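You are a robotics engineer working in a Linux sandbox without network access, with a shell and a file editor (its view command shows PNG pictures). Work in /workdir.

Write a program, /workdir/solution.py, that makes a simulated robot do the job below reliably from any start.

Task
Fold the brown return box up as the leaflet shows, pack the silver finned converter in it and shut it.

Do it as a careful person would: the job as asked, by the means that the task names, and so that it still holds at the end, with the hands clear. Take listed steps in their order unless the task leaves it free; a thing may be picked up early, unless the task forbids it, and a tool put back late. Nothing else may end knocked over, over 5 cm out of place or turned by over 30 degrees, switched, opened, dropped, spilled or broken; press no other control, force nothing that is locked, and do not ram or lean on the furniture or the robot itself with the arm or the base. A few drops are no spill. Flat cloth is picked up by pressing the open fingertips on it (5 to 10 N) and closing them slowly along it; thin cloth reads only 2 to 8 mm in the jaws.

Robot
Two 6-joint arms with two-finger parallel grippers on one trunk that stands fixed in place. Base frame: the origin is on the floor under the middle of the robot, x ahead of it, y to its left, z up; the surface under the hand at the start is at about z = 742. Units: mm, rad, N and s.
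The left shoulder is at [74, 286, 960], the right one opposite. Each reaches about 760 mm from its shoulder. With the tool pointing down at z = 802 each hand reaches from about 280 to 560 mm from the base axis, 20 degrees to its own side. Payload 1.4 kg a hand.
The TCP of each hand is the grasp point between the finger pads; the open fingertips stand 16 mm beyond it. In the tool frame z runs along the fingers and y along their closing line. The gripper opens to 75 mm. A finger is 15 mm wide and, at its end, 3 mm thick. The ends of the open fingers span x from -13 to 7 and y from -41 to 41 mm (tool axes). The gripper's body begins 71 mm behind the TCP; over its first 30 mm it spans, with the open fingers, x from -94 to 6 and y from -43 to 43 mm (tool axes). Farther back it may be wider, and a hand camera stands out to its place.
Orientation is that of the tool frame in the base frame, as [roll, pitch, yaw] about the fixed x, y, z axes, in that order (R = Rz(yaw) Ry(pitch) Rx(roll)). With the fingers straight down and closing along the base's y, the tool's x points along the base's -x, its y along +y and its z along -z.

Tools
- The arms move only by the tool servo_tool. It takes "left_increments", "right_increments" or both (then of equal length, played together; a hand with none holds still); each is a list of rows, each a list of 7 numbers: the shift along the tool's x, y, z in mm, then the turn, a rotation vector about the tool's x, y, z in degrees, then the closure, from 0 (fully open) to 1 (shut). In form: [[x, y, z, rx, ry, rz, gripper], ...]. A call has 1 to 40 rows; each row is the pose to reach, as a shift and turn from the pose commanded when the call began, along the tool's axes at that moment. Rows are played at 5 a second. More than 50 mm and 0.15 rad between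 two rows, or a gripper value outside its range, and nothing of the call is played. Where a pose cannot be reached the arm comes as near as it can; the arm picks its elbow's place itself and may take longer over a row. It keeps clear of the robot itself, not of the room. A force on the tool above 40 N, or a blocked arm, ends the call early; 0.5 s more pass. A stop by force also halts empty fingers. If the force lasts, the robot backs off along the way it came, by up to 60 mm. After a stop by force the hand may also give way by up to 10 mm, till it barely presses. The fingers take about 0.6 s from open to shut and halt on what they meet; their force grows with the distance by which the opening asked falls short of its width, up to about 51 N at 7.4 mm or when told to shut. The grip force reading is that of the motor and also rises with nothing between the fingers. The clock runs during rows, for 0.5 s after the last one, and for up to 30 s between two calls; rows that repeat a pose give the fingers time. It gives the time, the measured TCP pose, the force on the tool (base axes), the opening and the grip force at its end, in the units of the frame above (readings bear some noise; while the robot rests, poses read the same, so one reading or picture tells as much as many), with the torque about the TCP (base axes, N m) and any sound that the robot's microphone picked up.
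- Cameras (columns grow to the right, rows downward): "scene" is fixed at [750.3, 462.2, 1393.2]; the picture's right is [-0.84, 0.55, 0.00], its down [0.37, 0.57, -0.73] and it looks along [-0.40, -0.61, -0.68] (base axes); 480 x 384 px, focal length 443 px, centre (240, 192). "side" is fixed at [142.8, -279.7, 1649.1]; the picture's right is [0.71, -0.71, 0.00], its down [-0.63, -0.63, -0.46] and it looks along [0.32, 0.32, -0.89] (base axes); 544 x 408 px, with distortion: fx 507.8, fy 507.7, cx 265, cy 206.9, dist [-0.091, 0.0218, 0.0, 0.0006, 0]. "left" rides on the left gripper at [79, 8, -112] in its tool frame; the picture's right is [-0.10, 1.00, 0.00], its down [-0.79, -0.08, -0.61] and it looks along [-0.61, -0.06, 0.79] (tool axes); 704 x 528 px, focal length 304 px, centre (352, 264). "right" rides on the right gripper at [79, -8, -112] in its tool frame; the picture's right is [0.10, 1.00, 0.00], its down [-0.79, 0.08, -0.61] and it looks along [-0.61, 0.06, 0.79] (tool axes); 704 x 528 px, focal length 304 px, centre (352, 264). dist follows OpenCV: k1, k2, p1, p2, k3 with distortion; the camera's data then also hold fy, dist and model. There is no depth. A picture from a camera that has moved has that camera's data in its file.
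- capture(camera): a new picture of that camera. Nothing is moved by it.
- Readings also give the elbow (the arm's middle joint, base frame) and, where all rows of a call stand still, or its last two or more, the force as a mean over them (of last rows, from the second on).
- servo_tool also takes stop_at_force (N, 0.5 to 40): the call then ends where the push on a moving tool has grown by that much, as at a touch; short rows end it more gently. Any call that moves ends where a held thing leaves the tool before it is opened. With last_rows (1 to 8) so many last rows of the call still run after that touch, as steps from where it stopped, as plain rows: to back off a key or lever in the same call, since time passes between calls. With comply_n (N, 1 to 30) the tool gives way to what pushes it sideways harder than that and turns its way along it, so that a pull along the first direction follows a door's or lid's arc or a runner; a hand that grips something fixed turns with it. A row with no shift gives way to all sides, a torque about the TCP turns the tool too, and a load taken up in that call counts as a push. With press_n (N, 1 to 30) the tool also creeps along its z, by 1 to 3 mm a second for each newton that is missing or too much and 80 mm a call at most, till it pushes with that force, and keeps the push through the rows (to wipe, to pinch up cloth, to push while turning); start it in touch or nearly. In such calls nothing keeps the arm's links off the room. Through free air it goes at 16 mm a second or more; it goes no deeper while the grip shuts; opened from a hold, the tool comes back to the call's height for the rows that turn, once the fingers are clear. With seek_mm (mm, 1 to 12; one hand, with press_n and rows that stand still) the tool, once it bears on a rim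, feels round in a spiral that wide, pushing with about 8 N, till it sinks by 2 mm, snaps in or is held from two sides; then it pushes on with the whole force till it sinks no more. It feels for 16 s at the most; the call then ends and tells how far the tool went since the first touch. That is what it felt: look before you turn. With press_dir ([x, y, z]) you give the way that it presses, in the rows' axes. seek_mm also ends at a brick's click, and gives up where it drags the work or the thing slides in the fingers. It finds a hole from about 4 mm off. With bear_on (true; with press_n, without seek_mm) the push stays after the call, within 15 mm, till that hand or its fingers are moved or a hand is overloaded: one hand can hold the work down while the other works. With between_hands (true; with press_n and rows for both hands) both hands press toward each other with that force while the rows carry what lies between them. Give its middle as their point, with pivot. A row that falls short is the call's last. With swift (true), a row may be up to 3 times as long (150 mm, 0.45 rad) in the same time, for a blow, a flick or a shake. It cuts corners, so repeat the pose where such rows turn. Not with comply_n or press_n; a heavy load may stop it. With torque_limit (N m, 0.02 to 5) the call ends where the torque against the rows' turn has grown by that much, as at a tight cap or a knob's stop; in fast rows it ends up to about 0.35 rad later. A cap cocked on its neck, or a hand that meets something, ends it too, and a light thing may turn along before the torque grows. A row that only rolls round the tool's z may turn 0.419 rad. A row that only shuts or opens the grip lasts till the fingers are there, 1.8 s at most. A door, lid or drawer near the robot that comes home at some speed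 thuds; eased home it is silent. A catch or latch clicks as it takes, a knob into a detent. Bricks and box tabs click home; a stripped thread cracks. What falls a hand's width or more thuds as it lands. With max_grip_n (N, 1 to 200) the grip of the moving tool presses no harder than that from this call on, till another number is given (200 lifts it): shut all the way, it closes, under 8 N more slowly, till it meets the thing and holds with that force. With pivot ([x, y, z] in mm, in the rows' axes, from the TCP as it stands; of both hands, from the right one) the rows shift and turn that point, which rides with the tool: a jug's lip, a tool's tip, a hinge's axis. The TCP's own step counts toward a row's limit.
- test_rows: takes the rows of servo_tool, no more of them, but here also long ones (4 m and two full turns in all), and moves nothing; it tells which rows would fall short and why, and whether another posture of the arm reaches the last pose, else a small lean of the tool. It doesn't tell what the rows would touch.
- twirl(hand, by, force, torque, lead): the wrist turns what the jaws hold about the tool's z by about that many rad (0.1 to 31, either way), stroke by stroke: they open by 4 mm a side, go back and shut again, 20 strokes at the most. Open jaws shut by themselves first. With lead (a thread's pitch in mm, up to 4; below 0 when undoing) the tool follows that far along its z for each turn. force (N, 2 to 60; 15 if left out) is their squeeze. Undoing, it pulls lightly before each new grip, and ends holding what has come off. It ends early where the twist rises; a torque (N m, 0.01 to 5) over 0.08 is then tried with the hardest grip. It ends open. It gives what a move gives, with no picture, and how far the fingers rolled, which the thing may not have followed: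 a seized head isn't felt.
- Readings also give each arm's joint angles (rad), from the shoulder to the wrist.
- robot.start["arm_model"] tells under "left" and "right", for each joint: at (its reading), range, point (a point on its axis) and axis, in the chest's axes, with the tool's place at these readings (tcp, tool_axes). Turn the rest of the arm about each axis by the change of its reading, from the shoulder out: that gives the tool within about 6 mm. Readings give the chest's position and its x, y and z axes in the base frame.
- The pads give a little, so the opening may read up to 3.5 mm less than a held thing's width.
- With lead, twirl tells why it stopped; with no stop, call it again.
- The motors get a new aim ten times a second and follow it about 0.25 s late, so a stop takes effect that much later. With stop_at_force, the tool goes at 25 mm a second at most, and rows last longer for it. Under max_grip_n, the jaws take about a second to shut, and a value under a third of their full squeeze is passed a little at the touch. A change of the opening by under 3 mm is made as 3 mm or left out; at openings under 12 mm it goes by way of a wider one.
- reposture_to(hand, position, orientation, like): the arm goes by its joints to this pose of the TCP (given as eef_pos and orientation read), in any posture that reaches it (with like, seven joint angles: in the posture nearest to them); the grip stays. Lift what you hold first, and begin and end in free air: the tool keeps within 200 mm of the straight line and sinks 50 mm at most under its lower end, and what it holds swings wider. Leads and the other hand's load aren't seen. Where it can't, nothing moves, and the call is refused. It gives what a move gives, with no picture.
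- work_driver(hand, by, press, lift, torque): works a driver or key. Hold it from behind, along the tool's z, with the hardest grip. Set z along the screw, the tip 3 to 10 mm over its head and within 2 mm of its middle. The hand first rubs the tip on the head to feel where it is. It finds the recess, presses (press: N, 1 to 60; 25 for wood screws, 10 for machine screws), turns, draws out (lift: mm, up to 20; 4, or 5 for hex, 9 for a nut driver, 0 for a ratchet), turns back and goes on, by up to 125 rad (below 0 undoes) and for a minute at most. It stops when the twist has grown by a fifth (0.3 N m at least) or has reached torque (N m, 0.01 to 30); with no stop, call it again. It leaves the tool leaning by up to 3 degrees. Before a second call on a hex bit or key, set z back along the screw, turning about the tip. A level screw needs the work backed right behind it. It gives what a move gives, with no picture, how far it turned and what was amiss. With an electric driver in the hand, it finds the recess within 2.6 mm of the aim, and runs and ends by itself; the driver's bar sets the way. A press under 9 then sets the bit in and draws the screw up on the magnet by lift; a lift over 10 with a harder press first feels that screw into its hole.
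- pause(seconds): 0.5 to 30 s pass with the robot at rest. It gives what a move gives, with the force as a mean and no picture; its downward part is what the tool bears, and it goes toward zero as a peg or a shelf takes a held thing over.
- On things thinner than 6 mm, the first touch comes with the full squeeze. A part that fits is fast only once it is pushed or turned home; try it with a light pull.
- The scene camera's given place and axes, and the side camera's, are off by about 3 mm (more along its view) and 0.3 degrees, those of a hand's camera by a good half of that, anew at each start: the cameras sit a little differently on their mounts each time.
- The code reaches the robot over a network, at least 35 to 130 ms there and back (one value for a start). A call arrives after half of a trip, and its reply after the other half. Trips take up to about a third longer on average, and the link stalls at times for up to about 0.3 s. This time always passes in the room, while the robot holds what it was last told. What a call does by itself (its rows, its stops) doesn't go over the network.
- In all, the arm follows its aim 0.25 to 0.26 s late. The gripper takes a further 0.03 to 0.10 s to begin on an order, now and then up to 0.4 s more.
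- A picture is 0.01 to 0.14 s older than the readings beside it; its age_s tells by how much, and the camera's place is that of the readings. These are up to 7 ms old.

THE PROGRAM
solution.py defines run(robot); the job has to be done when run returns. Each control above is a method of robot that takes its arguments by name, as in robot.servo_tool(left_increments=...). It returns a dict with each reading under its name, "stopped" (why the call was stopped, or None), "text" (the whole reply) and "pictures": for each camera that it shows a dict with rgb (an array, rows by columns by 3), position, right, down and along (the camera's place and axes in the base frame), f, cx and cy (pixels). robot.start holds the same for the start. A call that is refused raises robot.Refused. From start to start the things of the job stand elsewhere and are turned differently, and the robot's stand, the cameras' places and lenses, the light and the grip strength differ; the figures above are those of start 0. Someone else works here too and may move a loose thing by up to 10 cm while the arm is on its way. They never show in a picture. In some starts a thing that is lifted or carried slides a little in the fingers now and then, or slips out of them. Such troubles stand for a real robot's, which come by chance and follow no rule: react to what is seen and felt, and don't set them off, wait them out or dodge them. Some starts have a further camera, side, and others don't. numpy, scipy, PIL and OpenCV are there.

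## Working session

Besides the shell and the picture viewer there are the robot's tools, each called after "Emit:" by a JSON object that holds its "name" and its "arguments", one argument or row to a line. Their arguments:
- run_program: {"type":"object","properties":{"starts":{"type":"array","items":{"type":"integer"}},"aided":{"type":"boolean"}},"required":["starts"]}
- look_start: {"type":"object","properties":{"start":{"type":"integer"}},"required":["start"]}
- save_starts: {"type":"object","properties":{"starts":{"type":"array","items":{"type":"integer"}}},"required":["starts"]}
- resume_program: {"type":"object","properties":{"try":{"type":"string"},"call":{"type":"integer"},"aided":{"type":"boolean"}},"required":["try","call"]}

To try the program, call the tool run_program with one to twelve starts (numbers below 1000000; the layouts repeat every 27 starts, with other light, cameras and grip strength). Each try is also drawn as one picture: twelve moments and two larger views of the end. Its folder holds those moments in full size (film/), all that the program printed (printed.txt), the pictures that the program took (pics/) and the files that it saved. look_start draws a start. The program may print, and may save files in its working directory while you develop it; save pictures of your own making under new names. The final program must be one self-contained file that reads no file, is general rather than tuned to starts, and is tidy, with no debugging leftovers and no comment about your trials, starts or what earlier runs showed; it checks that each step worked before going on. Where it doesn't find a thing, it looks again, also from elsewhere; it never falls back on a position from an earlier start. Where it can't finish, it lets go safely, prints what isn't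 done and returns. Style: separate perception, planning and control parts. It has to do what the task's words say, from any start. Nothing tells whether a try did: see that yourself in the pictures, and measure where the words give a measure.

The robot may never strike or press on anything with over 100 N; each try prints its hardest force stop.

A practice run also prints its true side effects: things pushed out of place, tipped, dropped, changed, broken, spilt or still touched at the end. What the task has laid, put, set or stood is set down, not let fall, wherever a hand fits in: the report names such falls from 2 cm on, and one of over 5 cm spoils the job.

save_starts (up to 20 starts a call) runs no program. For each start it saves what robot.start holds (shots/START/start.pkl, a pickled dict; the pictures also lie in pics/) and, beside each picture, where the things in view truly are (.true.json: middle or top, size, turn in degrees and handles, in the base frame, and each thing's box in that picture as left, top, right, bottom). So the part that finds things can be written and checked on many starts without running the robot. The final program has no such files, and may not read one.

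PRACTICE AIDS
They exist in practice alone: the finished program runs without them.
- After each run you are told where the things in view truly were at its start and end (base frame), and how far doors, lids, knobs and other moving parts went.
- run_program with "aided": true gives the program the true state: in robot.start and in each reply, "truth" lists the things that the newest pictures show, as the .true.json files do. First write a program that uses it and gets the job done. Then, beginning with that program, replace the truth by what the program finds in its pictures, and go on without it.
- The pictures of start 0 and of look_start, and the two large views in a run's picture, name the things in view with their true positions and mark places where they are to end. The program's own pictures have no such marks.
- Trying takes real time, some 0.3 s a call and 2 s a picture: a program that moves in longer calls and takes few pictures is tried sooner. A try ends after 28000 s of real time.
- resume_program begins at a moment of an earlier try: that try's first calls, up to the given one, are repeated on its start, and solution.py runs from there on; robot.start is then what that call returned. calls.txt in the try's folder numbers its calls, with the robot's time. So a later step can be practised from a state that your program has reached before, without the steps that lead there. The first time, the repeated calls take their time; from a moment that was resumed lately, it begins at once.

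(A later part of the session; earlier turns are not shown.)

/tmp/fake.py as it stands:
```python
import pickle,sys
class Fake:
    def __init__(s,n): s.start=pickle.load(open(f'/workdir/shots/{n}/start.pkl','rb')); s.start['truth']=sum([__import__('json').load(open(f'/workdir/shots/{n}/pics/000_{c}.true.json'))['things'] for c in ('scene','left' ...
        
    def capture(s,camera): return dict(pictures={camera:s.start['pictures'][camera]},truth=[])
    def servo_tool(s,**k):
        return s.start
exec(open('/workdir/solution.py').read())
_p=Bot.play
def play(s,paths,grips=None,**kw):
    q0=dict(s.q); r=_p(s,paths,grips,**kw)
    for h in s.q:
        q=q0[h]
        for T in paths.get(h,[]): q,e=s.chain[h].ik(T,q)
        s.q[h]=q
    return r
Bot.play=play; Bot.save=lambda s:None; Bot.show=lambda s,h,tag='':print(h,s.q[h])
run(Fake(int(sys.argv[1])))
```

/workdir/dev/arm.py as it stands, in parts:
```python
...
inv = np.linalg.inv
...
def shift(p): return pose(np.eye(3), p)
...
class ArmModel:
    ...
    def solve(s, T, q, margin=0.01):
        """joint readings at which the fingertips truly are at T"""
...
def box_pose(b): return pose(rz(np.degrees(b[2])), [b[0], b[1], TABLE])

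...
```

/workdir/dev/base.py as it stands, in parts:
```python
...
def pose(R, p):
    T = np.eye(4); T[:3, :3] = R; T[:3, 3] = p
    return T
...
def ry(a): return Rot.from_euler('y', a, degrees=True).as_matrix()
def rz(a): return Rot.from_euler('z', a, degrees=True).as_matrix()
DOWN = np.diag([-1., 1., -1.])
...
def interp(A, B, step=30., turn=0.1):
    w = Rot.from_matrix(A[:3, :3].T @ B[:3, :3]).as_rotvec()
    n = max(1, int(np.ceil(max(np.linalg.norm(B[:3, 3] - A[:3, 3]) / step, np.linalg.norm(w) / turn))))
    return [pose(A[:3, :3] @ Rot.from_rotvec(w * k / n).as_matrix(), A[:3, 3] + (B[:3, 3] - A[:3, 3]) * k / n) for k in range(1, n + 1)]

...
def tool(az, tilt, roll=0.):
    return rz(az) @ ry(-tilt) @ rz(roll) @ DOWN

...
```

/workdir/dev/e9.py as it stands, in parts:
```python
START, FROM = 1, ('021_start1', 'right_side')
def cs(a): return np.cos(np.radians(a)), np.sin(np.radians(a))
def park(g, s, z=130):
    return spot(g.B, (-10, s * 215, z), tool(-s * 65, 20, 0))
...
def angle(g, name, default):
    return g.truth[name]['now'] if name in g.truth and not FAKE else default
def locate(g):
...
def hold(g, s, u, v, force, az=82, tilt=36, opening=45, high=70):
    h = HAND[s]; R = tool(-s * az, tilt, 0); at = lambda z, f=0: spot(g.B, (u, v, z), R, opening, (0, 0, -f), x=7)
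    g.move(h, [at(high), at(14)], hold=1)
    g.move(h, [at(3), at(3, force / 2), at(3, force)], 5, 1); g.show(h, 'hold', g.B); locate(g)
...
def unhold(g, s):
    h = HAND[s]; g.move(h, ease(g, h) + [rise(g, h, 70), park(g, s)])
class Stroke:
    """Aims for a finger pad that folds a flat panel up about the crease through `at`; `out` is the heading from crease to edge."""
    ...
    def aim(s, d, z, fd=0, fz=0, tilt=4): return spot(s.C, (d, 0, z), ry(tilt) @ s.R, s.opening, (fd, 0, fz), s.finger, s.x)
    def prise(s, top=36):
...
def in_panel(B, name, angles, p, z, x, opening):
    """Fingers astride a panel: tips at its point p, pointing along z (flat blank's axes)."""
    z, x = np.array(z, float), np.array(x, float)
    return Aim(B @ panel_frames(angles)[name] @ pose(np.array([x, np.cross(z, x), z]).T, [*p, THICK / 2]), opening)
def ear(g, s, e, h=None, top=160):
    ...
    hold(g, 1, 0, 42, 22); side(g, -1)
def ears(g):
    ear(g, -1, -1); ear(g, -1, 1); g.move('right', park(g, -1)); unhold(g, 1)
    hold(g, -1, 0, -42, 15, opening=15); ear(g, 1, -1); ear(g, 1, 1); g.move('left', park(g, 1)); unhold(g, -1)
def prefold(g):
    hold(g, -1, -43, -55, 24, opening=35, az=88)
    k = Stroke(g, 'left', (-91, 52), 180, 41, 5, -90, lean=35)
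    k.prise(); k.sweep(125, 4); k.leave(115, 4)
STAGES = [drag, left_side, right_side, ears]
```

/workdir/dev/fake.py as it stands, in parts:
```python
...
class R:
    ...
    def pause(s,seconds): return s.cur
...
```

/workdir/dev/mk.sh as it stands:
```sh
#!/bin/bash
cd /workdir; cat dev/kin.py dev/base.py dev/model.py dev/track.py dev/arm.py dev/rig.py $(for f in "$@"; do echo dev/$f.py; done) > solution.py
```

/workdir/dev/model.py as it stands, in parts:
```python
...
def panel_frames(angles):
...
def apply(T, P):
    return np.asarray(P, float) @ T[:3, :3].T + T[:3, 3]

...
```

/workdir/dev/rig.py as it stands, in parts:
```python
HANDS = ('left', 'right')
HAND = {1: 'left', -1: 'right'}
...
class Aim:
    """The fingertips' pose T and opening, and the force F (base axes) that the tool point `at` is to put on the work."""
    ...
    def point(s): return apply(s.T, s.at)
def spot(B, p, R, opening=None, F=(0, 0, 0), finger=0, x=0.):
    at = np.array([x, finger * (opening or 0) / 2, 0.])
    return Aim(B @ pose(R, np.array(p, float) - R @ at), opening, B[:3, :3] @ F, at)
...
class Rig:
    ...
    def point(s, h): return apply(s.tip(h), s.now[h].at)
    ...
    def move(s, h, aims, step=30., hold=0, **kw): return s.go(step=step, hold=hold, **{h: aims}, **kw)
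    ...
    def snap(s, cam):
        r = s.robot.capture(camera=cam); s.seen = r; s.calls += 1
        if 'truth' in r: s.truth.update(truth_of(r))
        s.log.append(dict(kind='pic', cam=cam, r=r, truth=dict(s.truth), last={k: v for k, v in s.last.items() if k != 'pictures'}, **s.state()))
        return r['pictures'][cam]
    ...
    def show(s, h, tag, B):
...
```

```bash
cd /workdir; python3 - <<'EOF'
s=open('dev/e9.py').read()
i=s.index('def ears(g'); j=s.index('def prefold(')
new='''def ears(g):
    g.move('right', park(g, -1)); unhold(g, 1)
    for s in (-1, 1):
        hold(g, -s, 150, -s * 72, 15, az=70, tilt=40, opening=40); ear(g, s, -1); ear(g, s, 1); g.move(HAND[s], park(g, s)); unhold(g, -s)
'''
s=s[:i]+new+s[j:]
open('dev/e9.py','w').write(s)
EOF
dev/mk.sh cal e9 main; python3 dev/fake.py 1 2>&1 | grep -E '!!|==|Error|^ear'
```

```text
== drag call 8 t=14
== left_side call 20 t=45
== right_side call 30 t=69
ear right front ear 1 15 160
ear right back ear 1 0 160
   !! call 41 {'hands': 11}
ear left front ear 1 40 160
ear left back ear 1 0 140
   !! call 53 {'hands': 11}
== ears call 56 t=164
```

Emit:
{"name": "resume_program", "arguments": {
  "try": "021_start1",
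  "call": 30,
  "aided": true
}}

```text
start 1: the program ran to its end; ended at 171 s after 26 calls; force stops 0; side effects: none; picture: runs/022_start1/film.png
truly, at the start (base frame, mm): brown return box middle [386.0, 92.0, 741.0], turned -77.0 degrees; silver finned converter middle [328.0, -132.0, 752.0], turned 17.0 degrees; brown return box inside top [387.0, 93.0, 743.0], turned -77.0 degrees; brown return box left side middle [364.0, 191.0, 741.0], turned to 0.0 degrees (shut 90.0, open 0.0); brown return box left front ear middle [296.0, 175.0, 741.0], turned to -0.0 degrees (shut 90.0, open 0.0); brown return box right front ear middle [340.0, -21.0, 741.0], turned to -0.0 degrees (shut 90.0, open 0.0); brown return box left back ear middle [430.0, 205.0, 741.0], turned to 0.0 degrees (shut 90.0, open 0.0); brown return box front wall middle [319.0, 77.0, 741.0], turned to -0.0 degrees (shut 90.0, open 0.0); brown return box wall top middle [297.0, 73.0, 741.0], turned to -0.0 degrees (shut 90.0, open 0.0); brown return box back wall middle [452.0, 107.0, 741.0], turned to 0.0 degrees (shut 90.0, open 0.0); brown return box inner wall middle [276.0, 68.0, 741.0], turned to 0.0 degrees (shut 90.0, open 0.0); brown return box right side middle [408.0, -6.0, 741.0], turned to 0.0 degrees (shut 90.0, open 0.0); brown return box left lid wing middle [497.0, 209.0, 741.0], turned to 0.0 degrees (shut 90.0, open 0.0); brown return box lid middle [514.0, 121.0, 741.0], turned to 0.0 degrees (shut 90.0, open 0.0); burnt fan middle [279.0, -280.0, 754.0], turned -96.0 degrees; tray middle [410.0, -260.0, 754.0], turned -90.0 degrees
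truly, at the end (base frame, mm): brown return box middle [364.0, 87.0, 742.0], turned -83.0 degrees; silver finned converter middle [328.0, -132.0, 752.0], turned 17.0 degrees; brown return box inside top [366.0, 87.0, 743.0], turned -83.0 degrees; black test lead middle [395.0, 373.0, 744.0]; brown return box right side middle [375.0, -1.0, 759.0], turned to 65.9 degrees (shut 90.0, open 0.0); brown return box left side middle [354.0, 176.0, 759.0], turned to 66.5 degrees (shut 90.0, open 0.0); tray middle [410.0, -260.0, 754.0], turned -90.0 degrees; brown return box right front ear middle [325.0, 14.0, 768.0], turned to 84.6 degrees (shut 90.0, open 0.0); brown return box left front ear middle [309.0, 149.0, 768.0], turned to 84.5 degrees (shut 90.0, open 0.0); brown return box left back ear middle [407.0, 162.0, 767.0], turned to 76.1 degrees (shut 90.0, open 0.0); brown return box right back ear middle [422.0, 24.0, 767.0], turned to 78.7 degrees (shut 90.0, open 0.0); burnt fan middle [279.0, -280.0, 754.0], turned -96.0 degrees; brown return box left lid wing middle [486.0, 192.0, 742.0], turned to 0.6 degrees (shut 90.0, open 0.0); brown return box right lid wing middle [507.0, 13.0, 742.0], turned to 0.7 degrees (shut 90.0, open 0.0); red banana plug middle [307.0, 522.0, 748.0], turned -90.0 degrees; black banana plug middle [371.0, 522.0, 748.0], turned -88.0 degrees
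truly, parts that move: brown return box left side turns from 90 (shut) to 0 (open) degrees: 0 at the start, 0 to 135.2 on the way, 66.5 at the end; brown return box left front ear turns from 90 (shut) to 0 (open) degrees: -0 at the start, -1.8 to 159.1 on the way, 84.5 at the end; brown return box right front ear turns from 90 (shut) to 0 (open) degrees: -0 at the start, -0.2 to 159.8 on the way, 84.6 at the end; brown return box left back ear turns from 90 (shut) to 0 (open) degrees: 0 at the start, -1.8 to 144.3 on the way, 76.1 at the end; brown return box front wall turns from 90 (shut) to 0 (open) degrees: -0 at the start, -0 to 2 on the way, 0.9 at the end; brown return box wall top turns from 90 (shut) to 0 (open) degrees: -0 at the start, -0 to -0 on the way, -0 at the end; brown return box back wall turns from 90 (shut) to 0 (open) degrees: 0 at the start, -6.8 to 1 on the way, -0.1 at the end; brown return box inner wall turns from 90 (shut) to 0 (open) degrees: 0 at the start, 0 to 0 on the way, -0 at the end
hold l 149.5 74.2 3.3 F 0.3 -0.7 -15.6 |ls=70 rs=69 lfe=-1 lbe=-1| 366 89 6 0
ear right front ear 1 25 160
down r -81.3 -88.3 22.2 F 0.8 0.3 -2.2 || 
pinch 2.0 r -77.1 -71.1 24.3 F 0.6 0.0 -1.4 |rs=79 rfe=25 bw=1| 366 88 7 1
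turned r -11.3 -71.4 23.1 F -0.2 0.1 -1.4 |rfe=160 fw=2 bw=-7 l=5| 366 89 6 2
off r -43.5 -67.6 75.1 F -0.2 0.2 1.0 |rs=68 rfe=85 bw=-2 l=1| 366 89 6 0
ear right back ear 1 0 150
down r 82.4 -89.2 25.5 F 0.2 0.8 -3.6 || 
pinch 2.0 r 82.1 -84.2 21.7 F -0.2 -0.2 -0.7 |rs=79| 366 88 6 0
turned r 15.1 -67.9 25.1 F 1.1 0.4 -2.3 |rs=81 rbe=149| 
off r 41.2 -68.6 72.6 F -0.6 -0.1 2.7 |rs=66 rbe=79| 
hold r 148.7 -74.2 3.9 F 0.2 0.1 -15.5 || 365 87 6 0
ear left front ear 1 30 160
down l -76.4 85.8 19.6 F -0.1 0.3 0.1 || 
pinch 2.0 l -72.2 69.8 20.9 F -0.7 0.3 2.0 |ls=79 lfe=30 fw=1 bw=0 l=0| 365 88 6 0
turned l -15.2 72.8 21.4 F 0.0 -0.3 -0.6 |lfe=159 bw=-3 l=2| 364 87 7 1
off l -44.4 68.4 76.3 F -0.4 -0.0 2.9 |ls=69 lfe=84 bw=-0 l=0| 364 87 7 0
ear left back ear 1 0 145
down l 79.0 88.7 24.7 F 0.1 -0.3 -2.2 || 
pinch 1.7 l 80.3 84.4 23.2 F -0.1 -0.0 -1.9 |ls=79 lbe=-0| 364 87 7 1
turned l 17.1 65.3 26.6 F 1.8 -0.8 -5.6 |ls=82 lbe=144| 364 87 7 0
off l 41.0 67.7 75.8 F -0.4 -0.1 2.2 |ls=66 lbe=76| 
== ears call 56 t=171
```

```bash
cd /workdir
python3 - <<'EOF'
s=open('dev/e9.py').read()
i=s.index('def prefold(g'); j=s.index('STAGES =')
new='''def carry(g, s, goals, h=None):
    """Slide the box to other poses, holding a side wall."""
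    h = h or HAND[s]; wall = HAND[s] + ' side'; th0 = angle(g, wall, 66)
    at = lambda B, th, opening, up=0: in_panel(B, wall, {wall: th}, (0, s * (81.5 + 18 + up)), (0, -s, 0), (-1, 0, 0), opening)
    g.move(h, [at(g.B, th0 + 8, 36, 55), at(g.B, th0 + 4, 36, 2)], hold=1)
    g.move(h, [at(g.B, th0 + 6, 14), at(g.B, th0 + 8, 0)], 8, 2); g.show(h, 'pinch', g.B)
    Bs = [box_pose([x, y, np.radians(w)]) for x, y, w in goals]
    g.move(h, [at(B, th0 + 8, 0, 2) for B in Bs], 10, 2, turn=0.08); g.B = Bs[-1]; g.show(h, 'there', g.B)
    g.move(h, [at(g.B, th0 + 6, 20)] * 3 + [at(g.B, th0 + 6, 24, 55)], 12); g.show(h, 'off', g.B)
def turn(g):
    carry(g, -1, [(364, 85, w) for w in range(10, 91, 10)] + [(385, 70, 90)]); g.move('right', park(g, -1)); g.snap('scene'); g.snap('side'); g.pause(0.5); locate(g)
def park(g, s, z=130):
    return spot(shift([350, 85, 740]), (0, s * 215, z), tool(-s * 65, 20, 0))
def press(g, h, u, v, force, az, tilt=36, opening=45, high=70, side=(0, 0)):
    R = tool(az, tilt, 0); at = lambda z, f=0: spot(g.B, (u, v, z), R, opening, (0, 0, -f), x=7)
    g.move(h, [at(high), at(14)], hold=1)
    g.move(h, [at(3), at(3, force / 2), at(3, force)], 5, 1); g.show(h, 'hold', g.B); locate(g)
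def front_up(g):
    press(g, 'left', 22, 18, 24, 180, 42, 40)
    k = Stroke(g, 'right', (-49, 10), 180, 80, 2.6, -90); k.prise(24); g.snap('right')
def roll(g, v=-15):
    h = 'right'
    def at(w, b, tilt, opening, f, rho=26, gap=0, pad=0):
        F = panel_frames({'front wall': w, 'wall top': b / 2, 'inner wall': b / 2})['inner wall']
        p = apply(F, (-94 - rho, v, -gap)); p[2] = max(p[2], 1.5)
        R = ry(-tilt) @ rz(-90) @ DOWN
        a = np.array([0, np.sign(R[0, 1]) * (opening / 2 + 3 * (1 - pad)), 0])
        return Aim(g.B @ pose(R, p - R @ a), opening, g.B[:3, :3] @ F[:3, 2] * f, a)
    g.move(h, [Aim(shift([0, 0, 15]) @ at(5, 0, 36, 0, 0, 50).T, 0), at(3, 0, 36, 0, 0, 45, 5), at(8, 0, 36, 0, 0, 32, 6)], 8, 1); g.show(h, 'seat', g.B)
    g.move(h, [at(w, 0, 36, 0, 2.6, 27, np.interp(w, [12, 50], [6, 0])) for w in range(14, 91, 6)], 8, 1); g.show(h, 'up', g.B); g.snap(h)
    for bs in ((10, 20, 30, 40), (50, 60, 70, 80, 90), (100, 110, 120, 130, 140)):
        g.move(h, [at(92, b, np.interp(b, [20, 130], [36, 6]), np.interp(b, [30, 90], [0, 50]), 5.5, pad=np.interp(b, [60, 110], [0, 1])) for b in bs], 6, 2); g.show(h, 'roll', g.B); g.snap(h)
'''
s=s[:i]+new+s[j:]
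s=s.replace("('021_start1', 'right_side')","('022_start1', 'ears')").replace("right_side, ears]","right_side, ears, turn, front_up, roll]")
open('dev/e9.py','w').write(s)
EOF
dev/mk.sh cal e9 main; python3 dev/fake.py 1 2>&1 | grep -E '!!|==|Error|^ear'
```

```text
== drag call 8 t=14
== left_side call 20 t=45
== right_side call 30 t=69
ear right front ear 1 15 160
ear right back ear 1 0 160
   !! call 41 {'hands': 11}
ear left front ear 1 40 160
ear left back ear 1 0 140
   !! call 53 {'hands': 11}
== ears call 56 t=164
RuntimeError: unreachable right row 12 of 32 err 5.0 q [ 0.65  1.37  0.44  1.36  1.35 -0.14] p [423.51  21.92 760.73]
```

```bash
cd /workdir; python3 - <<'EOF'
s=open('dev/e9.py').read()
i=s.index('def carry(g'); j=s.index('def park(g, s, z=130):\n    return spot(shift')
new='''def reach(g, h, aims, margin=0.06):
    """How many of the aims, from the first on, the hand can reach."""
    q = g.qd[h]
    for k, a in enumerate(aims):
        q, err = g.model[h].solve(a.T, q, margin)
        if err > 0.5: return k
    return len(aims)
def carry(g, goals):
    """Slide the box through these poses, holding a side wall."""
    Bs = [g.B] + [box_pose([x, y, np.radians(w)]) for x, y, w in goals]
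    while len(Bs) > 1:
        def at(s, flip, B, th, opening=0, up=0):
            return in_panel(B, HAND[s] + ' side', {HAND[s] + ' side': th}, (0, s * (81.5 + 18 + up)), (0, -s, 0), (-flip, 0, 0), opening)
        n, h, s, flip = max((reach(g, h, [at(s, flip, Bs[0], 78, 0, 55)] + [at(s, flip, B, 78) for B in Bs]) - 1, h, s, flip) for h in HANDS for s in (1, -1) for flip in (1, -1))
        print('carry', n, h, s, flip); assert n > 1
        th0 = angle(g, HAND[s] + ' side', 66); a = lambda *k: at(s, flip, *k)
        first = lambda up: Aim(pose(a(g.B, 78).T[:3, :3], a(g.B, th0 + 3, 0, up).T[:3, 3]), 36)
        g.move(h, [first(55), first(2)], hold=1)
        g.move(h, [a(g.B, 76, 14), a(g.B, 78)], 8, 2); g.show(h, 'pinch', g.B)
        g.move(h, [a(B, 78, 0, 2) for B in Bs[:n]], 10, 2, turn=0.08); Bs = Bs[n - 1:]; g.B = Bs[0]; g.show(h, 'there', g.B)
        g.move(h, [a(g.B, 75, 20)] * 3 + [a(g.B, 75, 24, 55)], 12); g.show(h, 'off', g.B)
        g.move(h, park(g, 1 if h == 'left' else -1))
def turn(g):
    carry(g, [(364 + w / 4, 85 - w / 6, w) for w in range(10, 91, 10)]); g.snap('scene'); g.snap('side'); g.pause(0.5); locate(g)
'''
s=s[:i]+new+s[j:]
open('dev/e9.py','w').write(s)
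EOF
dev/mk.sh cal e9 main; python3 dev/fake.py 1 2>&1 | grep -E '!!|==|Error|^carry' | tail -n +6
```

```text
== ears call 56 t=164
carry 8 left 1 1
carry 3 right 1 1
   !! call 62 {'hands': 14}
== turn call 69 t=191
== front_up call 77 t=206
   !! call 83 {'hands': 5}
   !! call 85 {'hands': 2}
== roll call 86 t=219
```

```bash
cd /workdir; sed -i "s/press(g, 'left', 22, 18, 24, 180, 42, 40)/press(g, 'left', 26, 30, 26, 180, 44, 30)/; s/(-49, 10), 180/(-49, 17), 180/; s/def roll(g, v=-15)/def roll(g, v=-22)/" dev/e9.py; dev/mk.sh cal e9 main; python3 dev/fake.py 1 2>&1 | grep -E '!!|==|Error|^carry' | tail -n +6
```

```text
== ears call 56 t=164
carry 8 left 1 1
carry 3 right 1 1
   !! call 62 {'hands': 14}
== turn call 69 t=191
== front_up call 77 t=206
   !! call 83 {'hands': 12}
   !! call 85 {'hands': 7}
== roll call 86 t=220
```

Emit:
{"name": "resume_program", "arguments": {
  "try": "022_start1",
  "call": 56,
  "aided": true
}}

```text
start 1: the program ran to its end; ended at 230 s after 30 calls; force stops 0; side effects: pk box is still touched; pk box left back ear is still touched; picture: runs/023_start1/film.png
truly, at the start (base frame, mm): brown return box middle [386.0, 92.0, 741.0], turned -77.0 degrees; silver finned converter middle [328.0, -132.0, 752.0], turned 17.0 degrees; brown return box inside top [387.0, 93.0, 743.0], turned -77.0 degrees; brown return box left side middle [364.0, 191.0, 741.0], turned to 0.0 degrees (shut 90.0, open 0.0); brown return box left front ear middle [296.0, 175.0, 741.0], turned to -0.0 degrees (shut 90.0, open 0.0); brown return box right front ear middle [340.0, -21.0, 741.0], turned to -0.0 degrees (shut 90.0, open 0.0); brown return box left back ear middle [430.0, 205.0, 741.0], turned to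 0.0 degrees (shut 90.0, open 0.0); brown return box front wall middle [319.0, 77.0, 741.0], turned to -0.0 degrees (shut 90.0, open 0.0); brown return box wall top middle [297.0, 73.0, 741.0], turned to -0.0 degrees (shut 90.0, open 0.0); brown return box back wall middle [452.0, 107.0, 741.0], turned to 0.0 degrees (shut 90.0, open 0.0); brown return box inner wall middle [276.0, 68.0, 741.0], turned to 0.0 degrees (shut 90.0, open 0.0); brown return box right side middle [408.0, -6.0, 741.0], turned to 0.0 degrees (shut 90.0, open 0.0); brown return box left lid wing middle [497.0, 209.0, 741.0], turned to 0.0 degrees (shut 90.0, open 0.0); brown return box lid middle [514.0, 121.0, 741.0], turned to 0.0 degrees (shut 90.0, open 0.0); burnt fan middle [279.0, -280.0, 754.0], turned -96.0 degrees; tray middle [410.0, -260.0, 754.0], turned -90.0 degrees
truly, at the end (base frame, mm): brown return box middle [380.0, 70.0, 741.0], turned -2.0 degrees; silver finned converter middle [328.0, -132.0, 752.0], turned 17.0 degrees; brown return box inside top [380.0, 71.0, 743.0], turned -2.0 degrees; brown return box wall top middle [377.0, -21.0, 742.0], turned to -0.4 degrees (shut 90.0, open 0.0); brown return box front wall middle [378.0, 1.0, 742.0], turned to 0.3 degrees (shut 90.0, open 0.0); brown return box inner wall middle [376.0, -43.0, 742.0], turned to -0.3 degrees (shut 90.0, open 0.0); brown return box back wall middle [382.0, 138.0, 742.0], turned to 0.7 degrees (shut 90.0, open 0.0); brown return box left back ear middle [317.0, 127.0, 763.0], turned to 64.7 degrees (shut 90.0, open 0.0); brown return box right front ear middle [447.0, 15.0, 768.0], turned to 72.1 degrees (shut 90.0, open 0.0); brown return box left side middle [295.0, 72.0, 760.0], turned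 to 80.3 degrees (shut 90.0, open 0.0); brown return box left front ear middle [317.0, 24.0, 764.0], turned to 84.4 degrees (shut 90.0, open 0.0); brown return box right back ear middle [451.0, 117.0, 767.0], turned to 78.5 degrees (shut 90.0, open 0.0); brown return box lid middle [384.0, 201.0, 743.0], turned to 0.3 degrees (shut 90.0, open 0.0); brown return box right side middle [469.0, 67.0, 759.0], turned to 65.9 degrees (shut 90.0, open 0.0); brown return box left lid wing middle [294.0, 206.0, 743.0], turned to 0.6 degrees (shut 90.0, open 0.0); brown return box right lid wing middle [474.0, 200.0, 743.0], turned to 0.7 degrees (shut 90.0, open 0.0)
truly, parts that move: brown return box left side turns from 90 (shut) to 0 (open) degrees: 0 at the start, 0 to 81.6 on the way, 80.3 at the end; brown return box left front ear turns from 90 (shut) to 0 (open) degrees: -0 at the start, -1.3 to 159.1 on the way, 84.4 at the end; brown return box right front ear turns from 90 (shut) to 0 (open) degrees: -0 at the start, -0.2 to 159.8 on the way, 72.1 at the end; brown return box left back ear turns from 90 (shut) to 0 (open) degrees: 0 at the start, -1.3 to 144.3 on the way, 64.7 at the end; brown return box front wall turns from 90 (shut) to 0 (open) degrees: -0 at the start, -0.1 to 2 on the way, 0.3 at the end; brown return box wall top turns from 90 (shut) to 0 (open) degrees: -0 at the start, -0.4 to -0 on the way, -0.4 at the end; brown return box back wall turns from 90 (shut) to 0 (open) degrees: 0 at the start, -6.8 to 1 on the way, 0.7 at the end; brown return box inner wall turns from 90 (shut) to 0 (open) degrees: 0 at the start, -0.3 to 0.1 on the way, -0.3 at the end
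carry 8 left 1 1
pinch l 1.3 83.9 21.3 F -0.1 0.5 -1.0 |ls=76 rs=66 lfe=84 rfe=85 lbe=76 rbe=79| 365 86 6 0
there l 1.5 82.3 21.5 F -0.1 0.0 -0.4 || 384 72 70 0
off l 1.3 101.0 69.4 F 0.5 0.1 1.0 |ls=70| 
carry 3 right 1 1
pinch r 3.6 84.1 27.6 F -0.0 -0.2 -3.8 |ls=76| 381 73 70 0
there r 5.3 82.3 27.8 F -0.2 -0.4 -2.8 || 388 72 90 0
off r -2.4 100.4 67.7 F 0.3 0.1 1.2 |ls=70| 
== turn call 69 t=200
hold l 31.4 32.6 -1.6 F -0.3 0.2 -25.2 |ls=80 lbe=65| 380 70 88 0
push r -128.0 13.7 1.1 F 10.5 0.2 -4.2 || 
lift r -58.2 5.6 44.6 F 0.7 -0.1 1.5 || 
== front_up call 77 t=216
seat r -127.6 -21.1 5.3 F 0.4 -0.0 -0.7 || 
up r -44.3 -23.0 84.7 F -0.0 0.2 -0.5 || 
roll r -19.3 -18.6 61.8 F -0.0 0.0 -0.1 || 
roll r -34.3 -15.4 23.7 F -0.0 0.1 -0.6 || 
roll r -59.5 -13.0 5.5 F -0.3 0.0 -0.9 |rfe=72| 
== roll call 86 t=230
```

```bash
cd /workdir; ls runs/023_start1/pics runs/023_start1/film; python3 - <<'EOF'
import pickle,numpy as np
np.set_printoptions(precision=2,suppress=True,linewidth=200)
L=pickle.load(open('runs/023_start1/log.pkl','rb'))['log']
for e in L[13:21]:
    if e['kind']=='move':
        r=e['r']
        for h in ('left','right'):
            print(h,r['time_s'],r[h+'_eef_pos'],r[h+'_force'],np.array(r[h+'_joint angles'])[[0,1,3,4,5,6]],e['qc'][h],r[h+'_opening'])
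EOF
```

```text
runs/023_start1/film:
00_70s.png
01_87s.png
02_96s.png
03_107s.png
04_121s.png
05_130s.png
06_152s.png
07_161s.png
08_181s.png
09_199s.png
10_210s.png
11_230s.png

runs/023_start1/pics:
094_scene.json
094_scene.png
095_side.json
095_side.png
105_right.json
105_right.png
109_right.json
109_right.png
111_right.json
111_right.png
113_right.json
113_right.png
115_right.json
115_right.png
left 202.7 [361.7, 107.0, 767.7] [-0.2, 1.5, 1.0] [ 0.36  0.52  2.19  0.17  0.89 -1.12] [ 0.36  0.53  2.2   0.16  0.88 -1.12] 29.1
right 202.7 [352.0, -136.5, 885.5] [1.8, 1.5, -1.2] [ 0.52  0.18  2.    0.68  1.43 -0.62] [ 0.52  0.18  2.    0.68  1.42 -0.62] 23.0
left 204.9 [352.6, 114.4, 745.8] [-2.1, 1.0, 27.9] [ 0.36  0.57  2.21  0.13  0.92 -1.12] [ 0.36  0.68  2.27  0.24  1.1  -1.12] 29.1
right 204.9 [352.0, -136.6, 885.5] [1.3, 0.6, 0.8] [ 0.52  0.18  2.    0.68  1.43 -0.62] [ 0.52  0.18  2.    0.68  1.42 -0.62] 23.0
left 208.2 [352.5, 114.3, 745.7] [0.2, 1.6, 28.2] [ 0.36  0.57  2.21  0.13  0.92 -1.11] [ 0.36  0.68  2.27  0.24  1.1  -1.12] 29.1
right 208.2 [363.5, -53.9, 772.0] [-0.7, -0.1, 1.7] [0.61 0.78 1.6  0.73 1.57 0.62] [0.62 0.78 1.61 0.73 1.57 0.62] 28.8
left 209.6 [352.6, 114.3, 745.7] [-1.5, 0.7, 27.8] [ 0.36  0.57  2.21  0.13  0.92 -1.11] [ 0.36  0.68  2.27  0.24  1.1  -1.12] 29.1
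right 209.6 [361.5, -53.0, 756.4] [-0.9, -2.1, 3.1] [0.62 0.81 1.61 0.69 1.57 0.62] [0.62 0.82 1.62 0.68 1.57 0.63] 28.8
left 211.6 [352.5, 114.3, 745.6] [-2.0, 2.8, 26.9] [ 0.36  0.57  2.21  0.13  0.92 -1.11] [ 0.36  0.68  2.27  0.24  1.1  -1.12] 29.1
right 211.6 [364.3, -39.2, 756.7] [-1.8, -12.7, 3.9] [0.64 0.83 1.58 0.69 1.56 0.64] [0.68 0.83 1.55 0.51 1.42 0.69] 29.7
left 214.1 [352.5, 114.2, 745.7] [-2.8, 2.3, 27.6] [ 0.36  0.57  2.21  0.13  0.91 -1.11] [ 0.36  0.68  2.27  0.24  1.1  -1.12] 29.1
right 214.1 [372.8, 24.5, 802.1] [0.6, 0.8, -1.4] [0.69 0.77 1.49 0.67 1.44 0.69] [0.69 0.76 1.49 0.65 1.42 0.7 ] 28.8
left 215.9 [352.5, 114.2, 745.7] [-2.4, 2.1, 27.9] [ 0.36  0.57  2.21  0.13  0.91 -1.11] [ 0.36  0.68  2.27  0.24  1.1  -1.12] 29.1
right 215.9 [359.6, -53.9, 790.3] [1.8, 2.1, -1.1] [0.62 0.74 1.58 0.8  1.56 0.62] [0.62 0.73 1.59 0.79 1.57 0.62] 28.8
```

View /workdir/runs/023_start1/film.png

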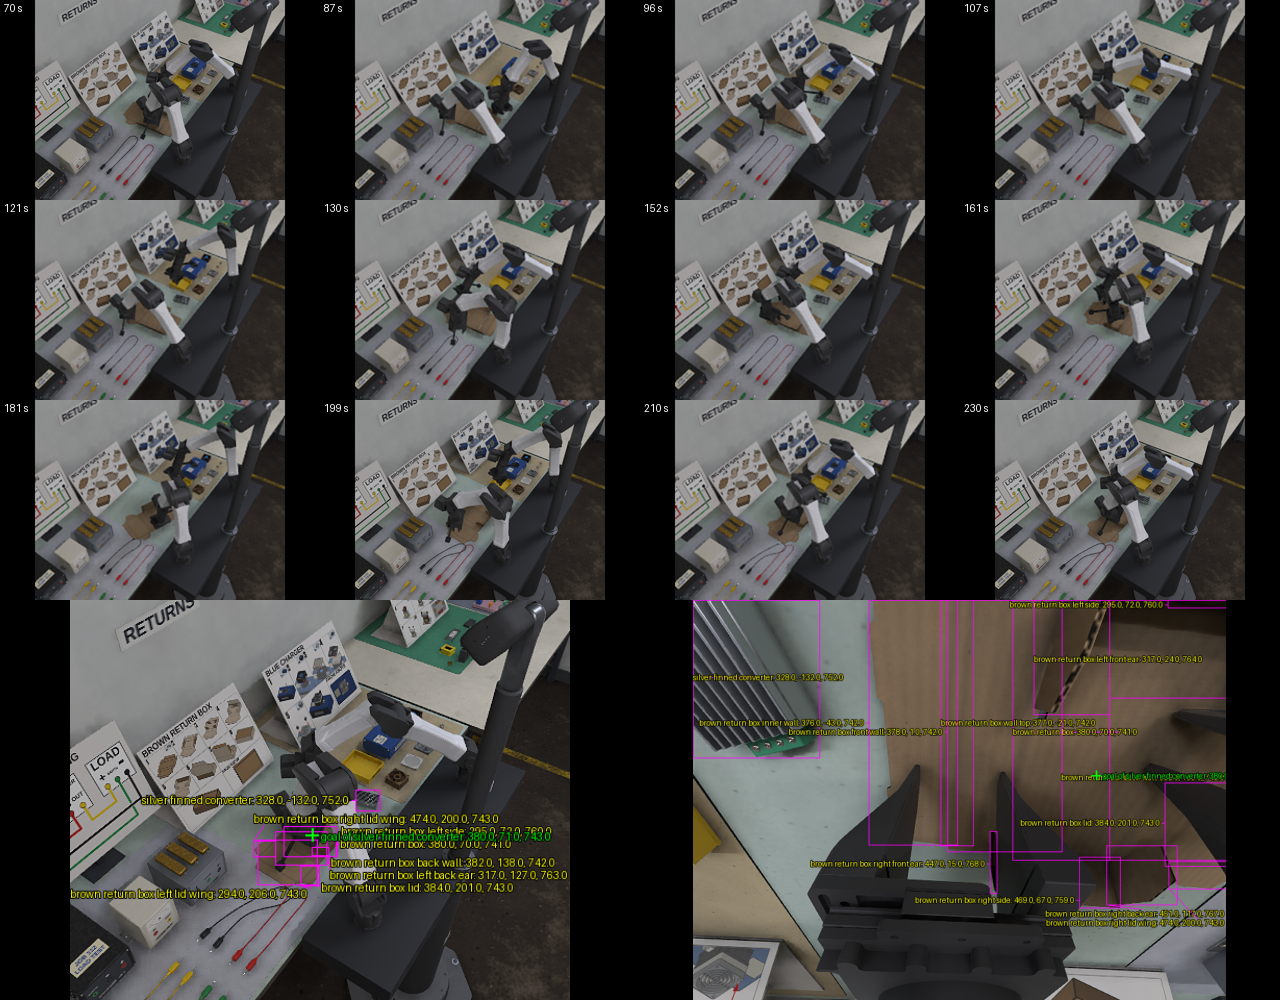

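```bash
cd /workdir; python3 - <<'EOF'
s=open('dev/e9.py').read()
i=s.index('def front_up(g'); j=s.index('def roll(')
new='''def front_up(g):
    press(g, 'left', 24, 0, 26, 180, 42, 20)
    k = Stroke(g, 'right', (-49, 0), 180, 80, 2.6, -90, opening=40); h = 'right'; r = 80; N = 12
    at = lambda *a: k.aim(*a, tilt=6)
    g.move(h, [at(r + 10, 70), at(r + 9, 14)], hold=1)
    g.move(h, at(r + 7, 1, 0, -3), 5, 1); g.show(h, 'down', g.B)
    g.move(h, [at(r, 0, -2, -3), at(r - 1, 0, -0.4 * N, -3), at(r - 2, 0, -0.7 * N, -4), at(r - 2, 0, -N, -4)], 3, 1); g.show(h, 'push', g.B); g.snap('right')
    for z in (0, 2, 4, 6, 9, 12, 16, 20, 25, 30):
        a = np.degrees(np.arcsin(z / r)); c, n = cs(a); ft = min(a / 14, 1) * 2.6
        g.move(h, at((r - 2) * c, z, -N * c - ft * n, -N * n + ft * c), 5); g.show(h, 'z=%d' % z, g.B)
        if apply(inv(g.B), g.point(h))[0] > -110: raise RuntimeError('slipped')
    g.move(h, [at((r - 2) * c, z, -4, 1), at(r - 2, 25), at(r + 10, 22)], 6); g.show(h, 'rest', g.B)
'''
s=s[:i]+new+s[j:]
s=s.replace("('022_start1', 'ears')","('023_start1', 'turn')")
open('dev/e9.py','w').write(s)
EOF
dev/mk.sh cal e9 main; python3 dev/fake.py 1 2>&1 | grep -E '!!|==|Error|^carry' | tail -n 4
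```

```text
carry 3 right 1 1
   !! call 62 {'hands': 14}
== turn call 69 t=191
RuntimeError: slipped
```

Emit:
{"name": "resume_program", "arguments": {
  "try": "023_start1",
  "call": 69,
  "aided": true
}}

```text
start 1: the program ran to its end; ended at 235 s after 26 calls; force stops 0; side effects: pk box is still touched; pk box front is still touched; picture: runs/024_start1/film.png
truly, at the start (base frame, mm): brown return box middle [386.0, 92.0, 741.0], turned -77.0 degrees; silver finned converter middle [328.0, -132.0, 752.0], turned 17.0 degrees; brown return box inside top [387.0, 93.0, 743.0], turned -77.0 degrees; brown return box left side middle [364.0, 191.0, 741.0], turned to 0.0 degrees (shut 90.0, open 0.0); brown return box left front ear middle [296.0, 175.0, 741.0], turned to -0.0 degrees (shut 90.0, open 0.0); brown return box right front ear middle [340.0, -21.0, 741.0], turned to -0.0 degrees (shut 90.0, open 0.0); brown return box left back ear middle [430.0, 205.0, 741.0], turned to 0.0 degrees (shut 90.0, open 0.0); brown return box front wall middle [319.0, 77.0, 741.0], turned to -0.0 degrees (shut 90.0, open 0.0); brown return box wall top middle [297.0, 73.0, 741.0], turned to -0.0 degrees (shut 90.0, open 0.0); brown return box back wall middle [452.0, 107.0, 741.0], turned to 0.0 degrees (shut 90.0, open 0.0); brown return box inner wall middle [276.0, 68.0, 741.0], turned to 0.0 degrees (shut 90.0, open 0.0); brown return box right side middle [408.0, -6.0, 741.0], turned to 0.0 degrees (shut 90.0, open 0.0); brown return box left lid wing middle [497.0, 209.0, 741.0], turned to 0.0 degrees (shut 90.0, open 0.0); brown return box lid middle [514.0, 121.0, 741.0], turned to 0.0 degrees (shut 90.0, open 0.0); burnt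 fan middle [279.0, -280.0, 754.0], turned -96.0 degrees; tray middle [410.0, -260.0, 754.0], turned -90.0 degrees
truly, at the end (base frame, mm): brown return box middle [389.0, 73.0, 741.0], turned 0.0 degrees; silver finned converter middle [328.0, -132.0, 752.0], turned 17.0 degrees; brown return box inside top [389.0, 75.0, 743.0], turned 0.0 degrees; brown return box wall top middle [389.0, -17.0, 742.0], turned to 0.1 degrees (shut 90.0, open 0.0); brown return box front wall middle [389.0, 5.0, 742.0], turned to 0.1 degrees (shut 90.0, open 0.0); brown return box inner wall middle [389.0, -39.0, 742.0], turned to 0.1 degrees (shut 90.0, open 0.0); brown return box back wall middle [389.0, 142.0, 742.0], turned to 0.7 degrees (shut 90.0, open 0.0); brown return box right front ear middle [458.0, 18.0, 768.0], turned to 68.0 degrees (shut 90.0, open 0.0); brown return box left back ear middle [321.0, 125.0, 766.0], turned to 76.0 degrees (shut 90.0, open 0.0); brown return box right back ear middle [459.0, 123.0, 767.0], turned to 78.5 degrees (shut 90.0, open 0.0); brown return box left front ear middle [323.0, 26.0, 767.0], turned to 84.4 degrees (shut 90.0, open 0.0); brown return box left side middle [301.0, 74.0, 759.0], turned to 69.9 degrees (shut 90.0, open 0.0); brown return box right side middle [478.0, 73.0, 759.0], turned to 65.9 degrees (shut 90.0, open 0.0); brown return box lid middle [390.0, 204.0, 743.0], turned to 0.3 degrees (shut 90.0, open 0.0); brown return box left lid wing middle [299.0, 207.0, 743.0], turned to 0.6 degrees (shut 90.0, open 0.0); brown return box right lid wing middle [480.0, 206.0, 743.0], turned to 0.7 degrees (shut 90.0, open 0.0)
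truly, parts that move: brown return box left side turns from 90 (shut) to 0 (open) degrees: 0 at the start, 0 to 77.2 on the way, 69.9 at the end; brown return box left front ear turns from 90 (shut) to 0 (open) degrees: -0 at the start, -0 to 84.5 on the way, 84.4 at the end; brown return box right front ear turns from 90 (shut) to 0 (open) degrees: -0 at the start, -0 to 84.6 on the way, 68 at the end; brown return box left back ear turns from 90 (shut) to 0 (open) degrees: 0 at the start, 0 to 76.1 on the way, 76 at the end; brown return box front wall turns from 90 (shut) to 0 (open) degrees: -0 at the start, -0 to 8.3 on the way, 0.1 at the end; brown return box wall top turns from 90 (shut) to 0 (open) degrees: -0 at the start, -0 to 11.1 on the way, 0.1 at the end; brown return box back wall turns from 90 (shut) to 0 (open) degrees: 0 at the start, -0.1 to 0.9 on the way, 0.7 at the end; brown return box inner wall turns from 90 (shut) to 0 (open) degrees: 0 at the start, 0 to 10 on the way, 0.1 at the end
hold l 28.7 4.5 -1.7 F -0.2 0.1 -25.4 |ls=70 rs=66 lfe=84 rfe=84 lbe=76 rbe=79| 388 72 90 0
down r -138.7 -0.9 0.8 F 0.2 0.2 -2.8 || 389 72 90 0
push r -127.0 -0.9 0.7 F 11.8 -0.0 -4.1 || 
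z=0 r -126.8 -0.9 0.6 F 11.8 -0.1 -0.2 || 
z=2 r -126.6 -1.0 0.6 F 11.6 0.1 0.7 || 389 73 90 0
z=4 r -126.6 -1.1 0.8 F 11.6 0.1 1.3 || 
z=6 r -126.4 -1.3 1.3 F 11.5 0.1 1.8 |fw=1| 
z=9 r -126.2 -1.3 3.2 F 11.6 0.1 1.7 |fw=3| 
z=12 r -126.0 -1.3 6.3 F 11.7 0.0 1.4 |fw=4 wt=1| 
z=16 r -125.2 -1.1 11.6 F 11.8 0.0 0.9 |fw=5 wt=4 iw=3| 
z=20 r -124.1 -1.1 17.8 F 12.1 0.0 -0.2 |fw=6 wt=8 iw=7| 
z=25 r -122.2 -1.2 22.2 F 11.8 0.1 -0.1 |fw=7 wt=10 iw=9| 
z=30 r -121.2 -1.2 24.7 F 11.6 0.3 0.5 |fw=8 wt=11 iw=10| 
rest r -138.8 1.8 19.2 F -0.1 -0.1 1.2 |fw=0 wt=0 iw=0| 
== front_up call 86 t=221
seat r -126.8 -21.6 7.5 F 0.8 -0.2 -0.7 || 
up r -44.6 -23.6 84.3 F 0.5 0.1 -0.9 || 
roll r -18.7 -21.0 62.6 F 0.5 0.1 -1.1 || 
roll r -32.6 -14.4 22.5 F -0.3 0.1 -0.2 || 
roll r -61.3 -12.2 4.0 F -0.3 -0.1 -0.0 |rfe=68| 
== roll call 95 t=235
```

```bash
cd /workdir
python3 - <<'EOF'
s=open('dev/e9.py').read()
i=s.index('def front_up(g'); j=s.index('def roll(')
new='''def front_edge(w, b, rho=35, gap=0):
    F = panel_frames({'front wall': w, 'wall top': b / 2, 'inner wall': b / 2})['inner wall']
    return apply(F, (-94 - rho, 0, -gap)), F[:3, 2]
def front_up(g):
    press(g, 'left', 22, 0, 26, 180, 42, 20)
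    k = Stroke(g, 'right', (-49, 0), 180, 80, 2.6, -90, opening=40); h = 'right'; r = 80; N = 12
    at = lambda *a: k.aim(*a, tilt=6)
    g.move(h, [at(r + 10, 70), at(r + 9, 14)], hold=1)
    g.move(h, at(r + 7, 1, 0, -3), 5, 1)
    g.move(h, [at(r, 0, -2, -3), at(r - 1, 0, -0.4 * N, -3), at(r - 2, 0, -0.7 * N, -4), at(r - 2, 0, -N, -4)], 3, 1); g.show(h, 'push', g.B)
    def arc(t):
        p, _ = front_edge(0.4 * t, 0.6 * t); z = p[2]
        return at(-49 - p[0] - 2, z, -np.interp(z, [15, 50], [N, 5]), np.interp(z, [0, 10, 30, 50], [1, 2, 1.5, 1.5]))
    g.move(h, [arc(t) for t in np.arange(0, 24.1, 2)], 5, 1); g.show(h, 'lift', g.B)
    g.move(h, [arc(t) for t in np.arange(26, 52.1, 3)], 5, 1); g.show(h, 'lift', g.B)
    g.move(h, [arc(t) for t in np.arange(55, 80.1, 4)], 5, 1); g.show(h, 'lift', g.B)
    g.move(h, [at(65, 50), at(r + 5, 35), at(r + 20, 25)], 8); g.show(h, 'rest', g.B)
'''
s=s[:i]+new+s[j:]
s=s.replace("g.move(h, [Aim(shift([0, 0, 15]) @ at(5, 0, 36, 0, 0, 50).T, 0), at(3, 0, 36, 0, 0, 45, 5), at(8, 0, 36, 0, 0, 32, 6)], 8, 1)","g.move(h, [at(8, 0, 36, 0, 0, 55), at(6, 0, 36, 0, 0, 45, 2), at(10, 0, 36, 0, 0, 30, 4)], 8, 1)")
open('dev/e9.py','w').write(s)
EOF
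dev/mk.sh cal e9 main; python3 dev/fake.py 1 2>&1 | grep -E '!!|==|Error|^carry' | tail -n 4
```

```text
== front_up call 78 t=212
   !! call 84 {'hands': 5}
   !! call 86 {'hands': 2}
== roll call 87 t=225
```

Emit:
{"name": "resume_program", "arguments": {
  "try": "023_start1",
  "call": 69,
  "aided": true
}}

```text
start 1: the program ran to its end; ended at 236 s after 18 calls; force stops 0; side effects: pk box is still touched; pk box inner is still touched; picture: runs/025_start1/film.png
truly, at the start (base frame, mm): brown return box middle [386.0, 92.0, 741.0], turned -77.0 degrees; silver finned converter middle [328.0, -132.0, 752.0], turned 17.0 degrees; brown return box inside top [387.0, 93.0, 743.0], turned -77.0 degrees; brown return box left side middle [364.0, 191.0, 741.0], turned to 0.0 degrees (shut 90.0, open 0.0); brown return box left front ear middle [296.0, 175.0, 741.0], turned to -0.0 degrees (shut 90.0, open 0.0); brown return box right front ear middle [340.0, -21.0, 741.0], turned to -0.0 degrees (shut 90.0, open 0.0); brown return box left back ear middle [430.0, 205.0, 741.0], turned to 0.0 degrees (shut 90.0, open 0.0); brown return box front wall middle [319.0, 77.0, 741.0], turned to -0.0 degrees (shut 90.0, open 0.0); brown return box wall top middle [297.0, 73.0, 741.0], turned to -0.0 degrees (shut 90.0, open 0.0); brown return box back wall middle [452.0, 107.0, 741.0], turned to 0.0 degrees (shut 90.0, open 0.0); brown return box inner wall middle [276.0, 68.0, 741.0], turned to 0.0 degrees (shut 90.0, open 0.0); brown return box right side middle [408.0, -6.0, 741.0], turned to 0.0 degrees (shut 90.0, open 0.0); brown return box left lid wing middle [497.0, 209.0, 741.0], turned to 0.0 degrees (shut 90.0, open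 0.0); brown return box lid middle [514.0, 121.0, 741.0], turned to 0.0 degrees (shut 90.0, open 0.0); burnt fan middle [279.0, -280.0, 754.0], turned -96.0 degrees; tray middle [410.0, -260.0, 754.0], turned -90.0 degrees
truly, at the end (base frame, mm): brown return box middle [389.0, 73.0, 741.0], turned 0.0 degrees; silver finned converter middle [328.0, -132.0, 752.0], turned 17.0 degrees; brown return box inside top [389.0, 74.0, 743.0], turned 0.0 degrees; brown return box wall top middle [389.0, 35.0, 780.0], turned to 53.8 degrees (shut 90.0, open 0.0); brown return box inner wall middle [389.0, 56.0, 786.0], turned to 9.3 degrees (shut 90.0, open 0.0); brown return box back wall middle [389.0, 141.0, 742.0], turned to 0.7 degrees (shut 90.0, open 0.0); brown return box front wall middle [389.0, 28.0, 760.0], turned to 101.6 degrees (shut 90.0, open 0.0); brown return box right front ear middle [465.0, 44.0, 766.0], turned to 135.7 degrees (shut 90.0, open 0.0); brown return box left back ear middle [318.0, 124.0, 768.0], turned to 76.0 degrees (shut 90.0, open 0.0); brown return box right back ear middle [461.0, 123.0, 768.0], turned to 78.5 degrees (shut 90.0, open 0.0); brown return box left side middle [299.0, 73.0, 758.0], turned to 62.5 degrees (shut 90.0, open 0.0); brown return box right side middle [480.0, 73.0, 758.0], turned to 61.8 degrees (shut 90.0, open 0.0); brown return box left front ear middle [313.0, 44.0, 766.0], turned to 136.1 degrees (shut 90.0, open 0.0); brown return box lid middle [389.0, 204.0, 743.0], turned to 0.3 degrees (shut 90.0, open 0.0); brown return box left lid wing middle [299.0, 207.0, 743.0], turned to 0.6 degrees (shut 90.0, open 0.0); brown return box right lid wing middle [480.0, 206.0, 743.0], turned to 0.7 degrees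 (shut 90.0, open 0.0)
truly, parts that move: brown return box left side turns from 90 (shut) to 0 (open) degrees: 0 at the start, 0 to 70.1 on the way, 62.5 at the end; brown return box left front ear turns from 90 (shut) to 0 (open) degrees: -0 at the start, -0 to 143.2 on the way, 136.1 at the end; brown return box right front ear turns from 90 (shut) to 0 (open) degrees: -0 at the start, -0 to 140.5 on the way, 135.7 at the end; brown return box left back ear turns from 90 (shut) to 0 (open) degrees: 0 at the start, 0 to 76 on the way, 76 at the end; brown return box front wall turns from 90 (shut) to 0 (open) degrees: -0 at the start, -0 to 107.6 on the way, 101.6 at the end; brown return box wall top turns from 90 (shut) to 0 (open) degrees: -0 at the start, -1.5 to 53.8 on the way, 53.8 at the end; brown return box back wall turns from 90 (shut) to 0 (open) degrees: 0 at the start, 0 to 0.7 on the way, 0.7 at the end; brown return box inner wall turns from 90 (shut) to 0 (open) degrees: 0 at the start, -1.1 to 12.3 on the way, 9.3 at the end
hold l 26.9 3.5 -1.7 F -0.1 0.2 -25.0 |ls=70 rs=66 lfe=84 rfe=84 lbe=76 rbe=79| 388 72 90 0
push r -127.0 -1.2 0.8 F 11.7 0.0 -3.9 || 389 72 90 0
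lift r -119.6 -1.6 30.1 F 10.1 -0.1 -1.0 |fw=11 wt=13 iw=12| 389 73 90 0
lift r -107.7 -1.7 50.2 F 5.5 0.0 -0.0 |fw=27 wt=14| 
lift r -73.5 -3.5 72.7 F 2.8 0.0 -1.1 |fw=63 wt=9 iw=8| 
rest r -147.7 1.1 24.2 F -0.2 -0.0 0.7 |fw=22 wt=0 iw=1| 
== front_up call 78 t=222
seat r -126.0 -21.1 9.3 F 0.6 -0.0 -0.5 |fw=21 wt=-2 iw=-1| 
up r -52.7 -22.5 76.5 F 2.0 0.1 0.0 |lfe=86 fw=81 wt=5 iw=4| 
roll r -22.9 -20.4 70.2 F 2.7 -0.1 -3.4 |ls=67 rs=64 lfe=124 rfe=119 fw=100 wt=12 iw=10| 
roll r -9.1 -22.7 53.7 F -1.0 -0.2 -6.9 |ls=63 rs=61 lfe=143 rfe=140 fw=108 wt=36 iw=12| 
roll r -22.9 -23.7 47.3 F -2.5 -0.4 -10.9 |lfe=136 rfe=136 fw=102 wt=54 iw=9| 
== roll call 87 t=236
```

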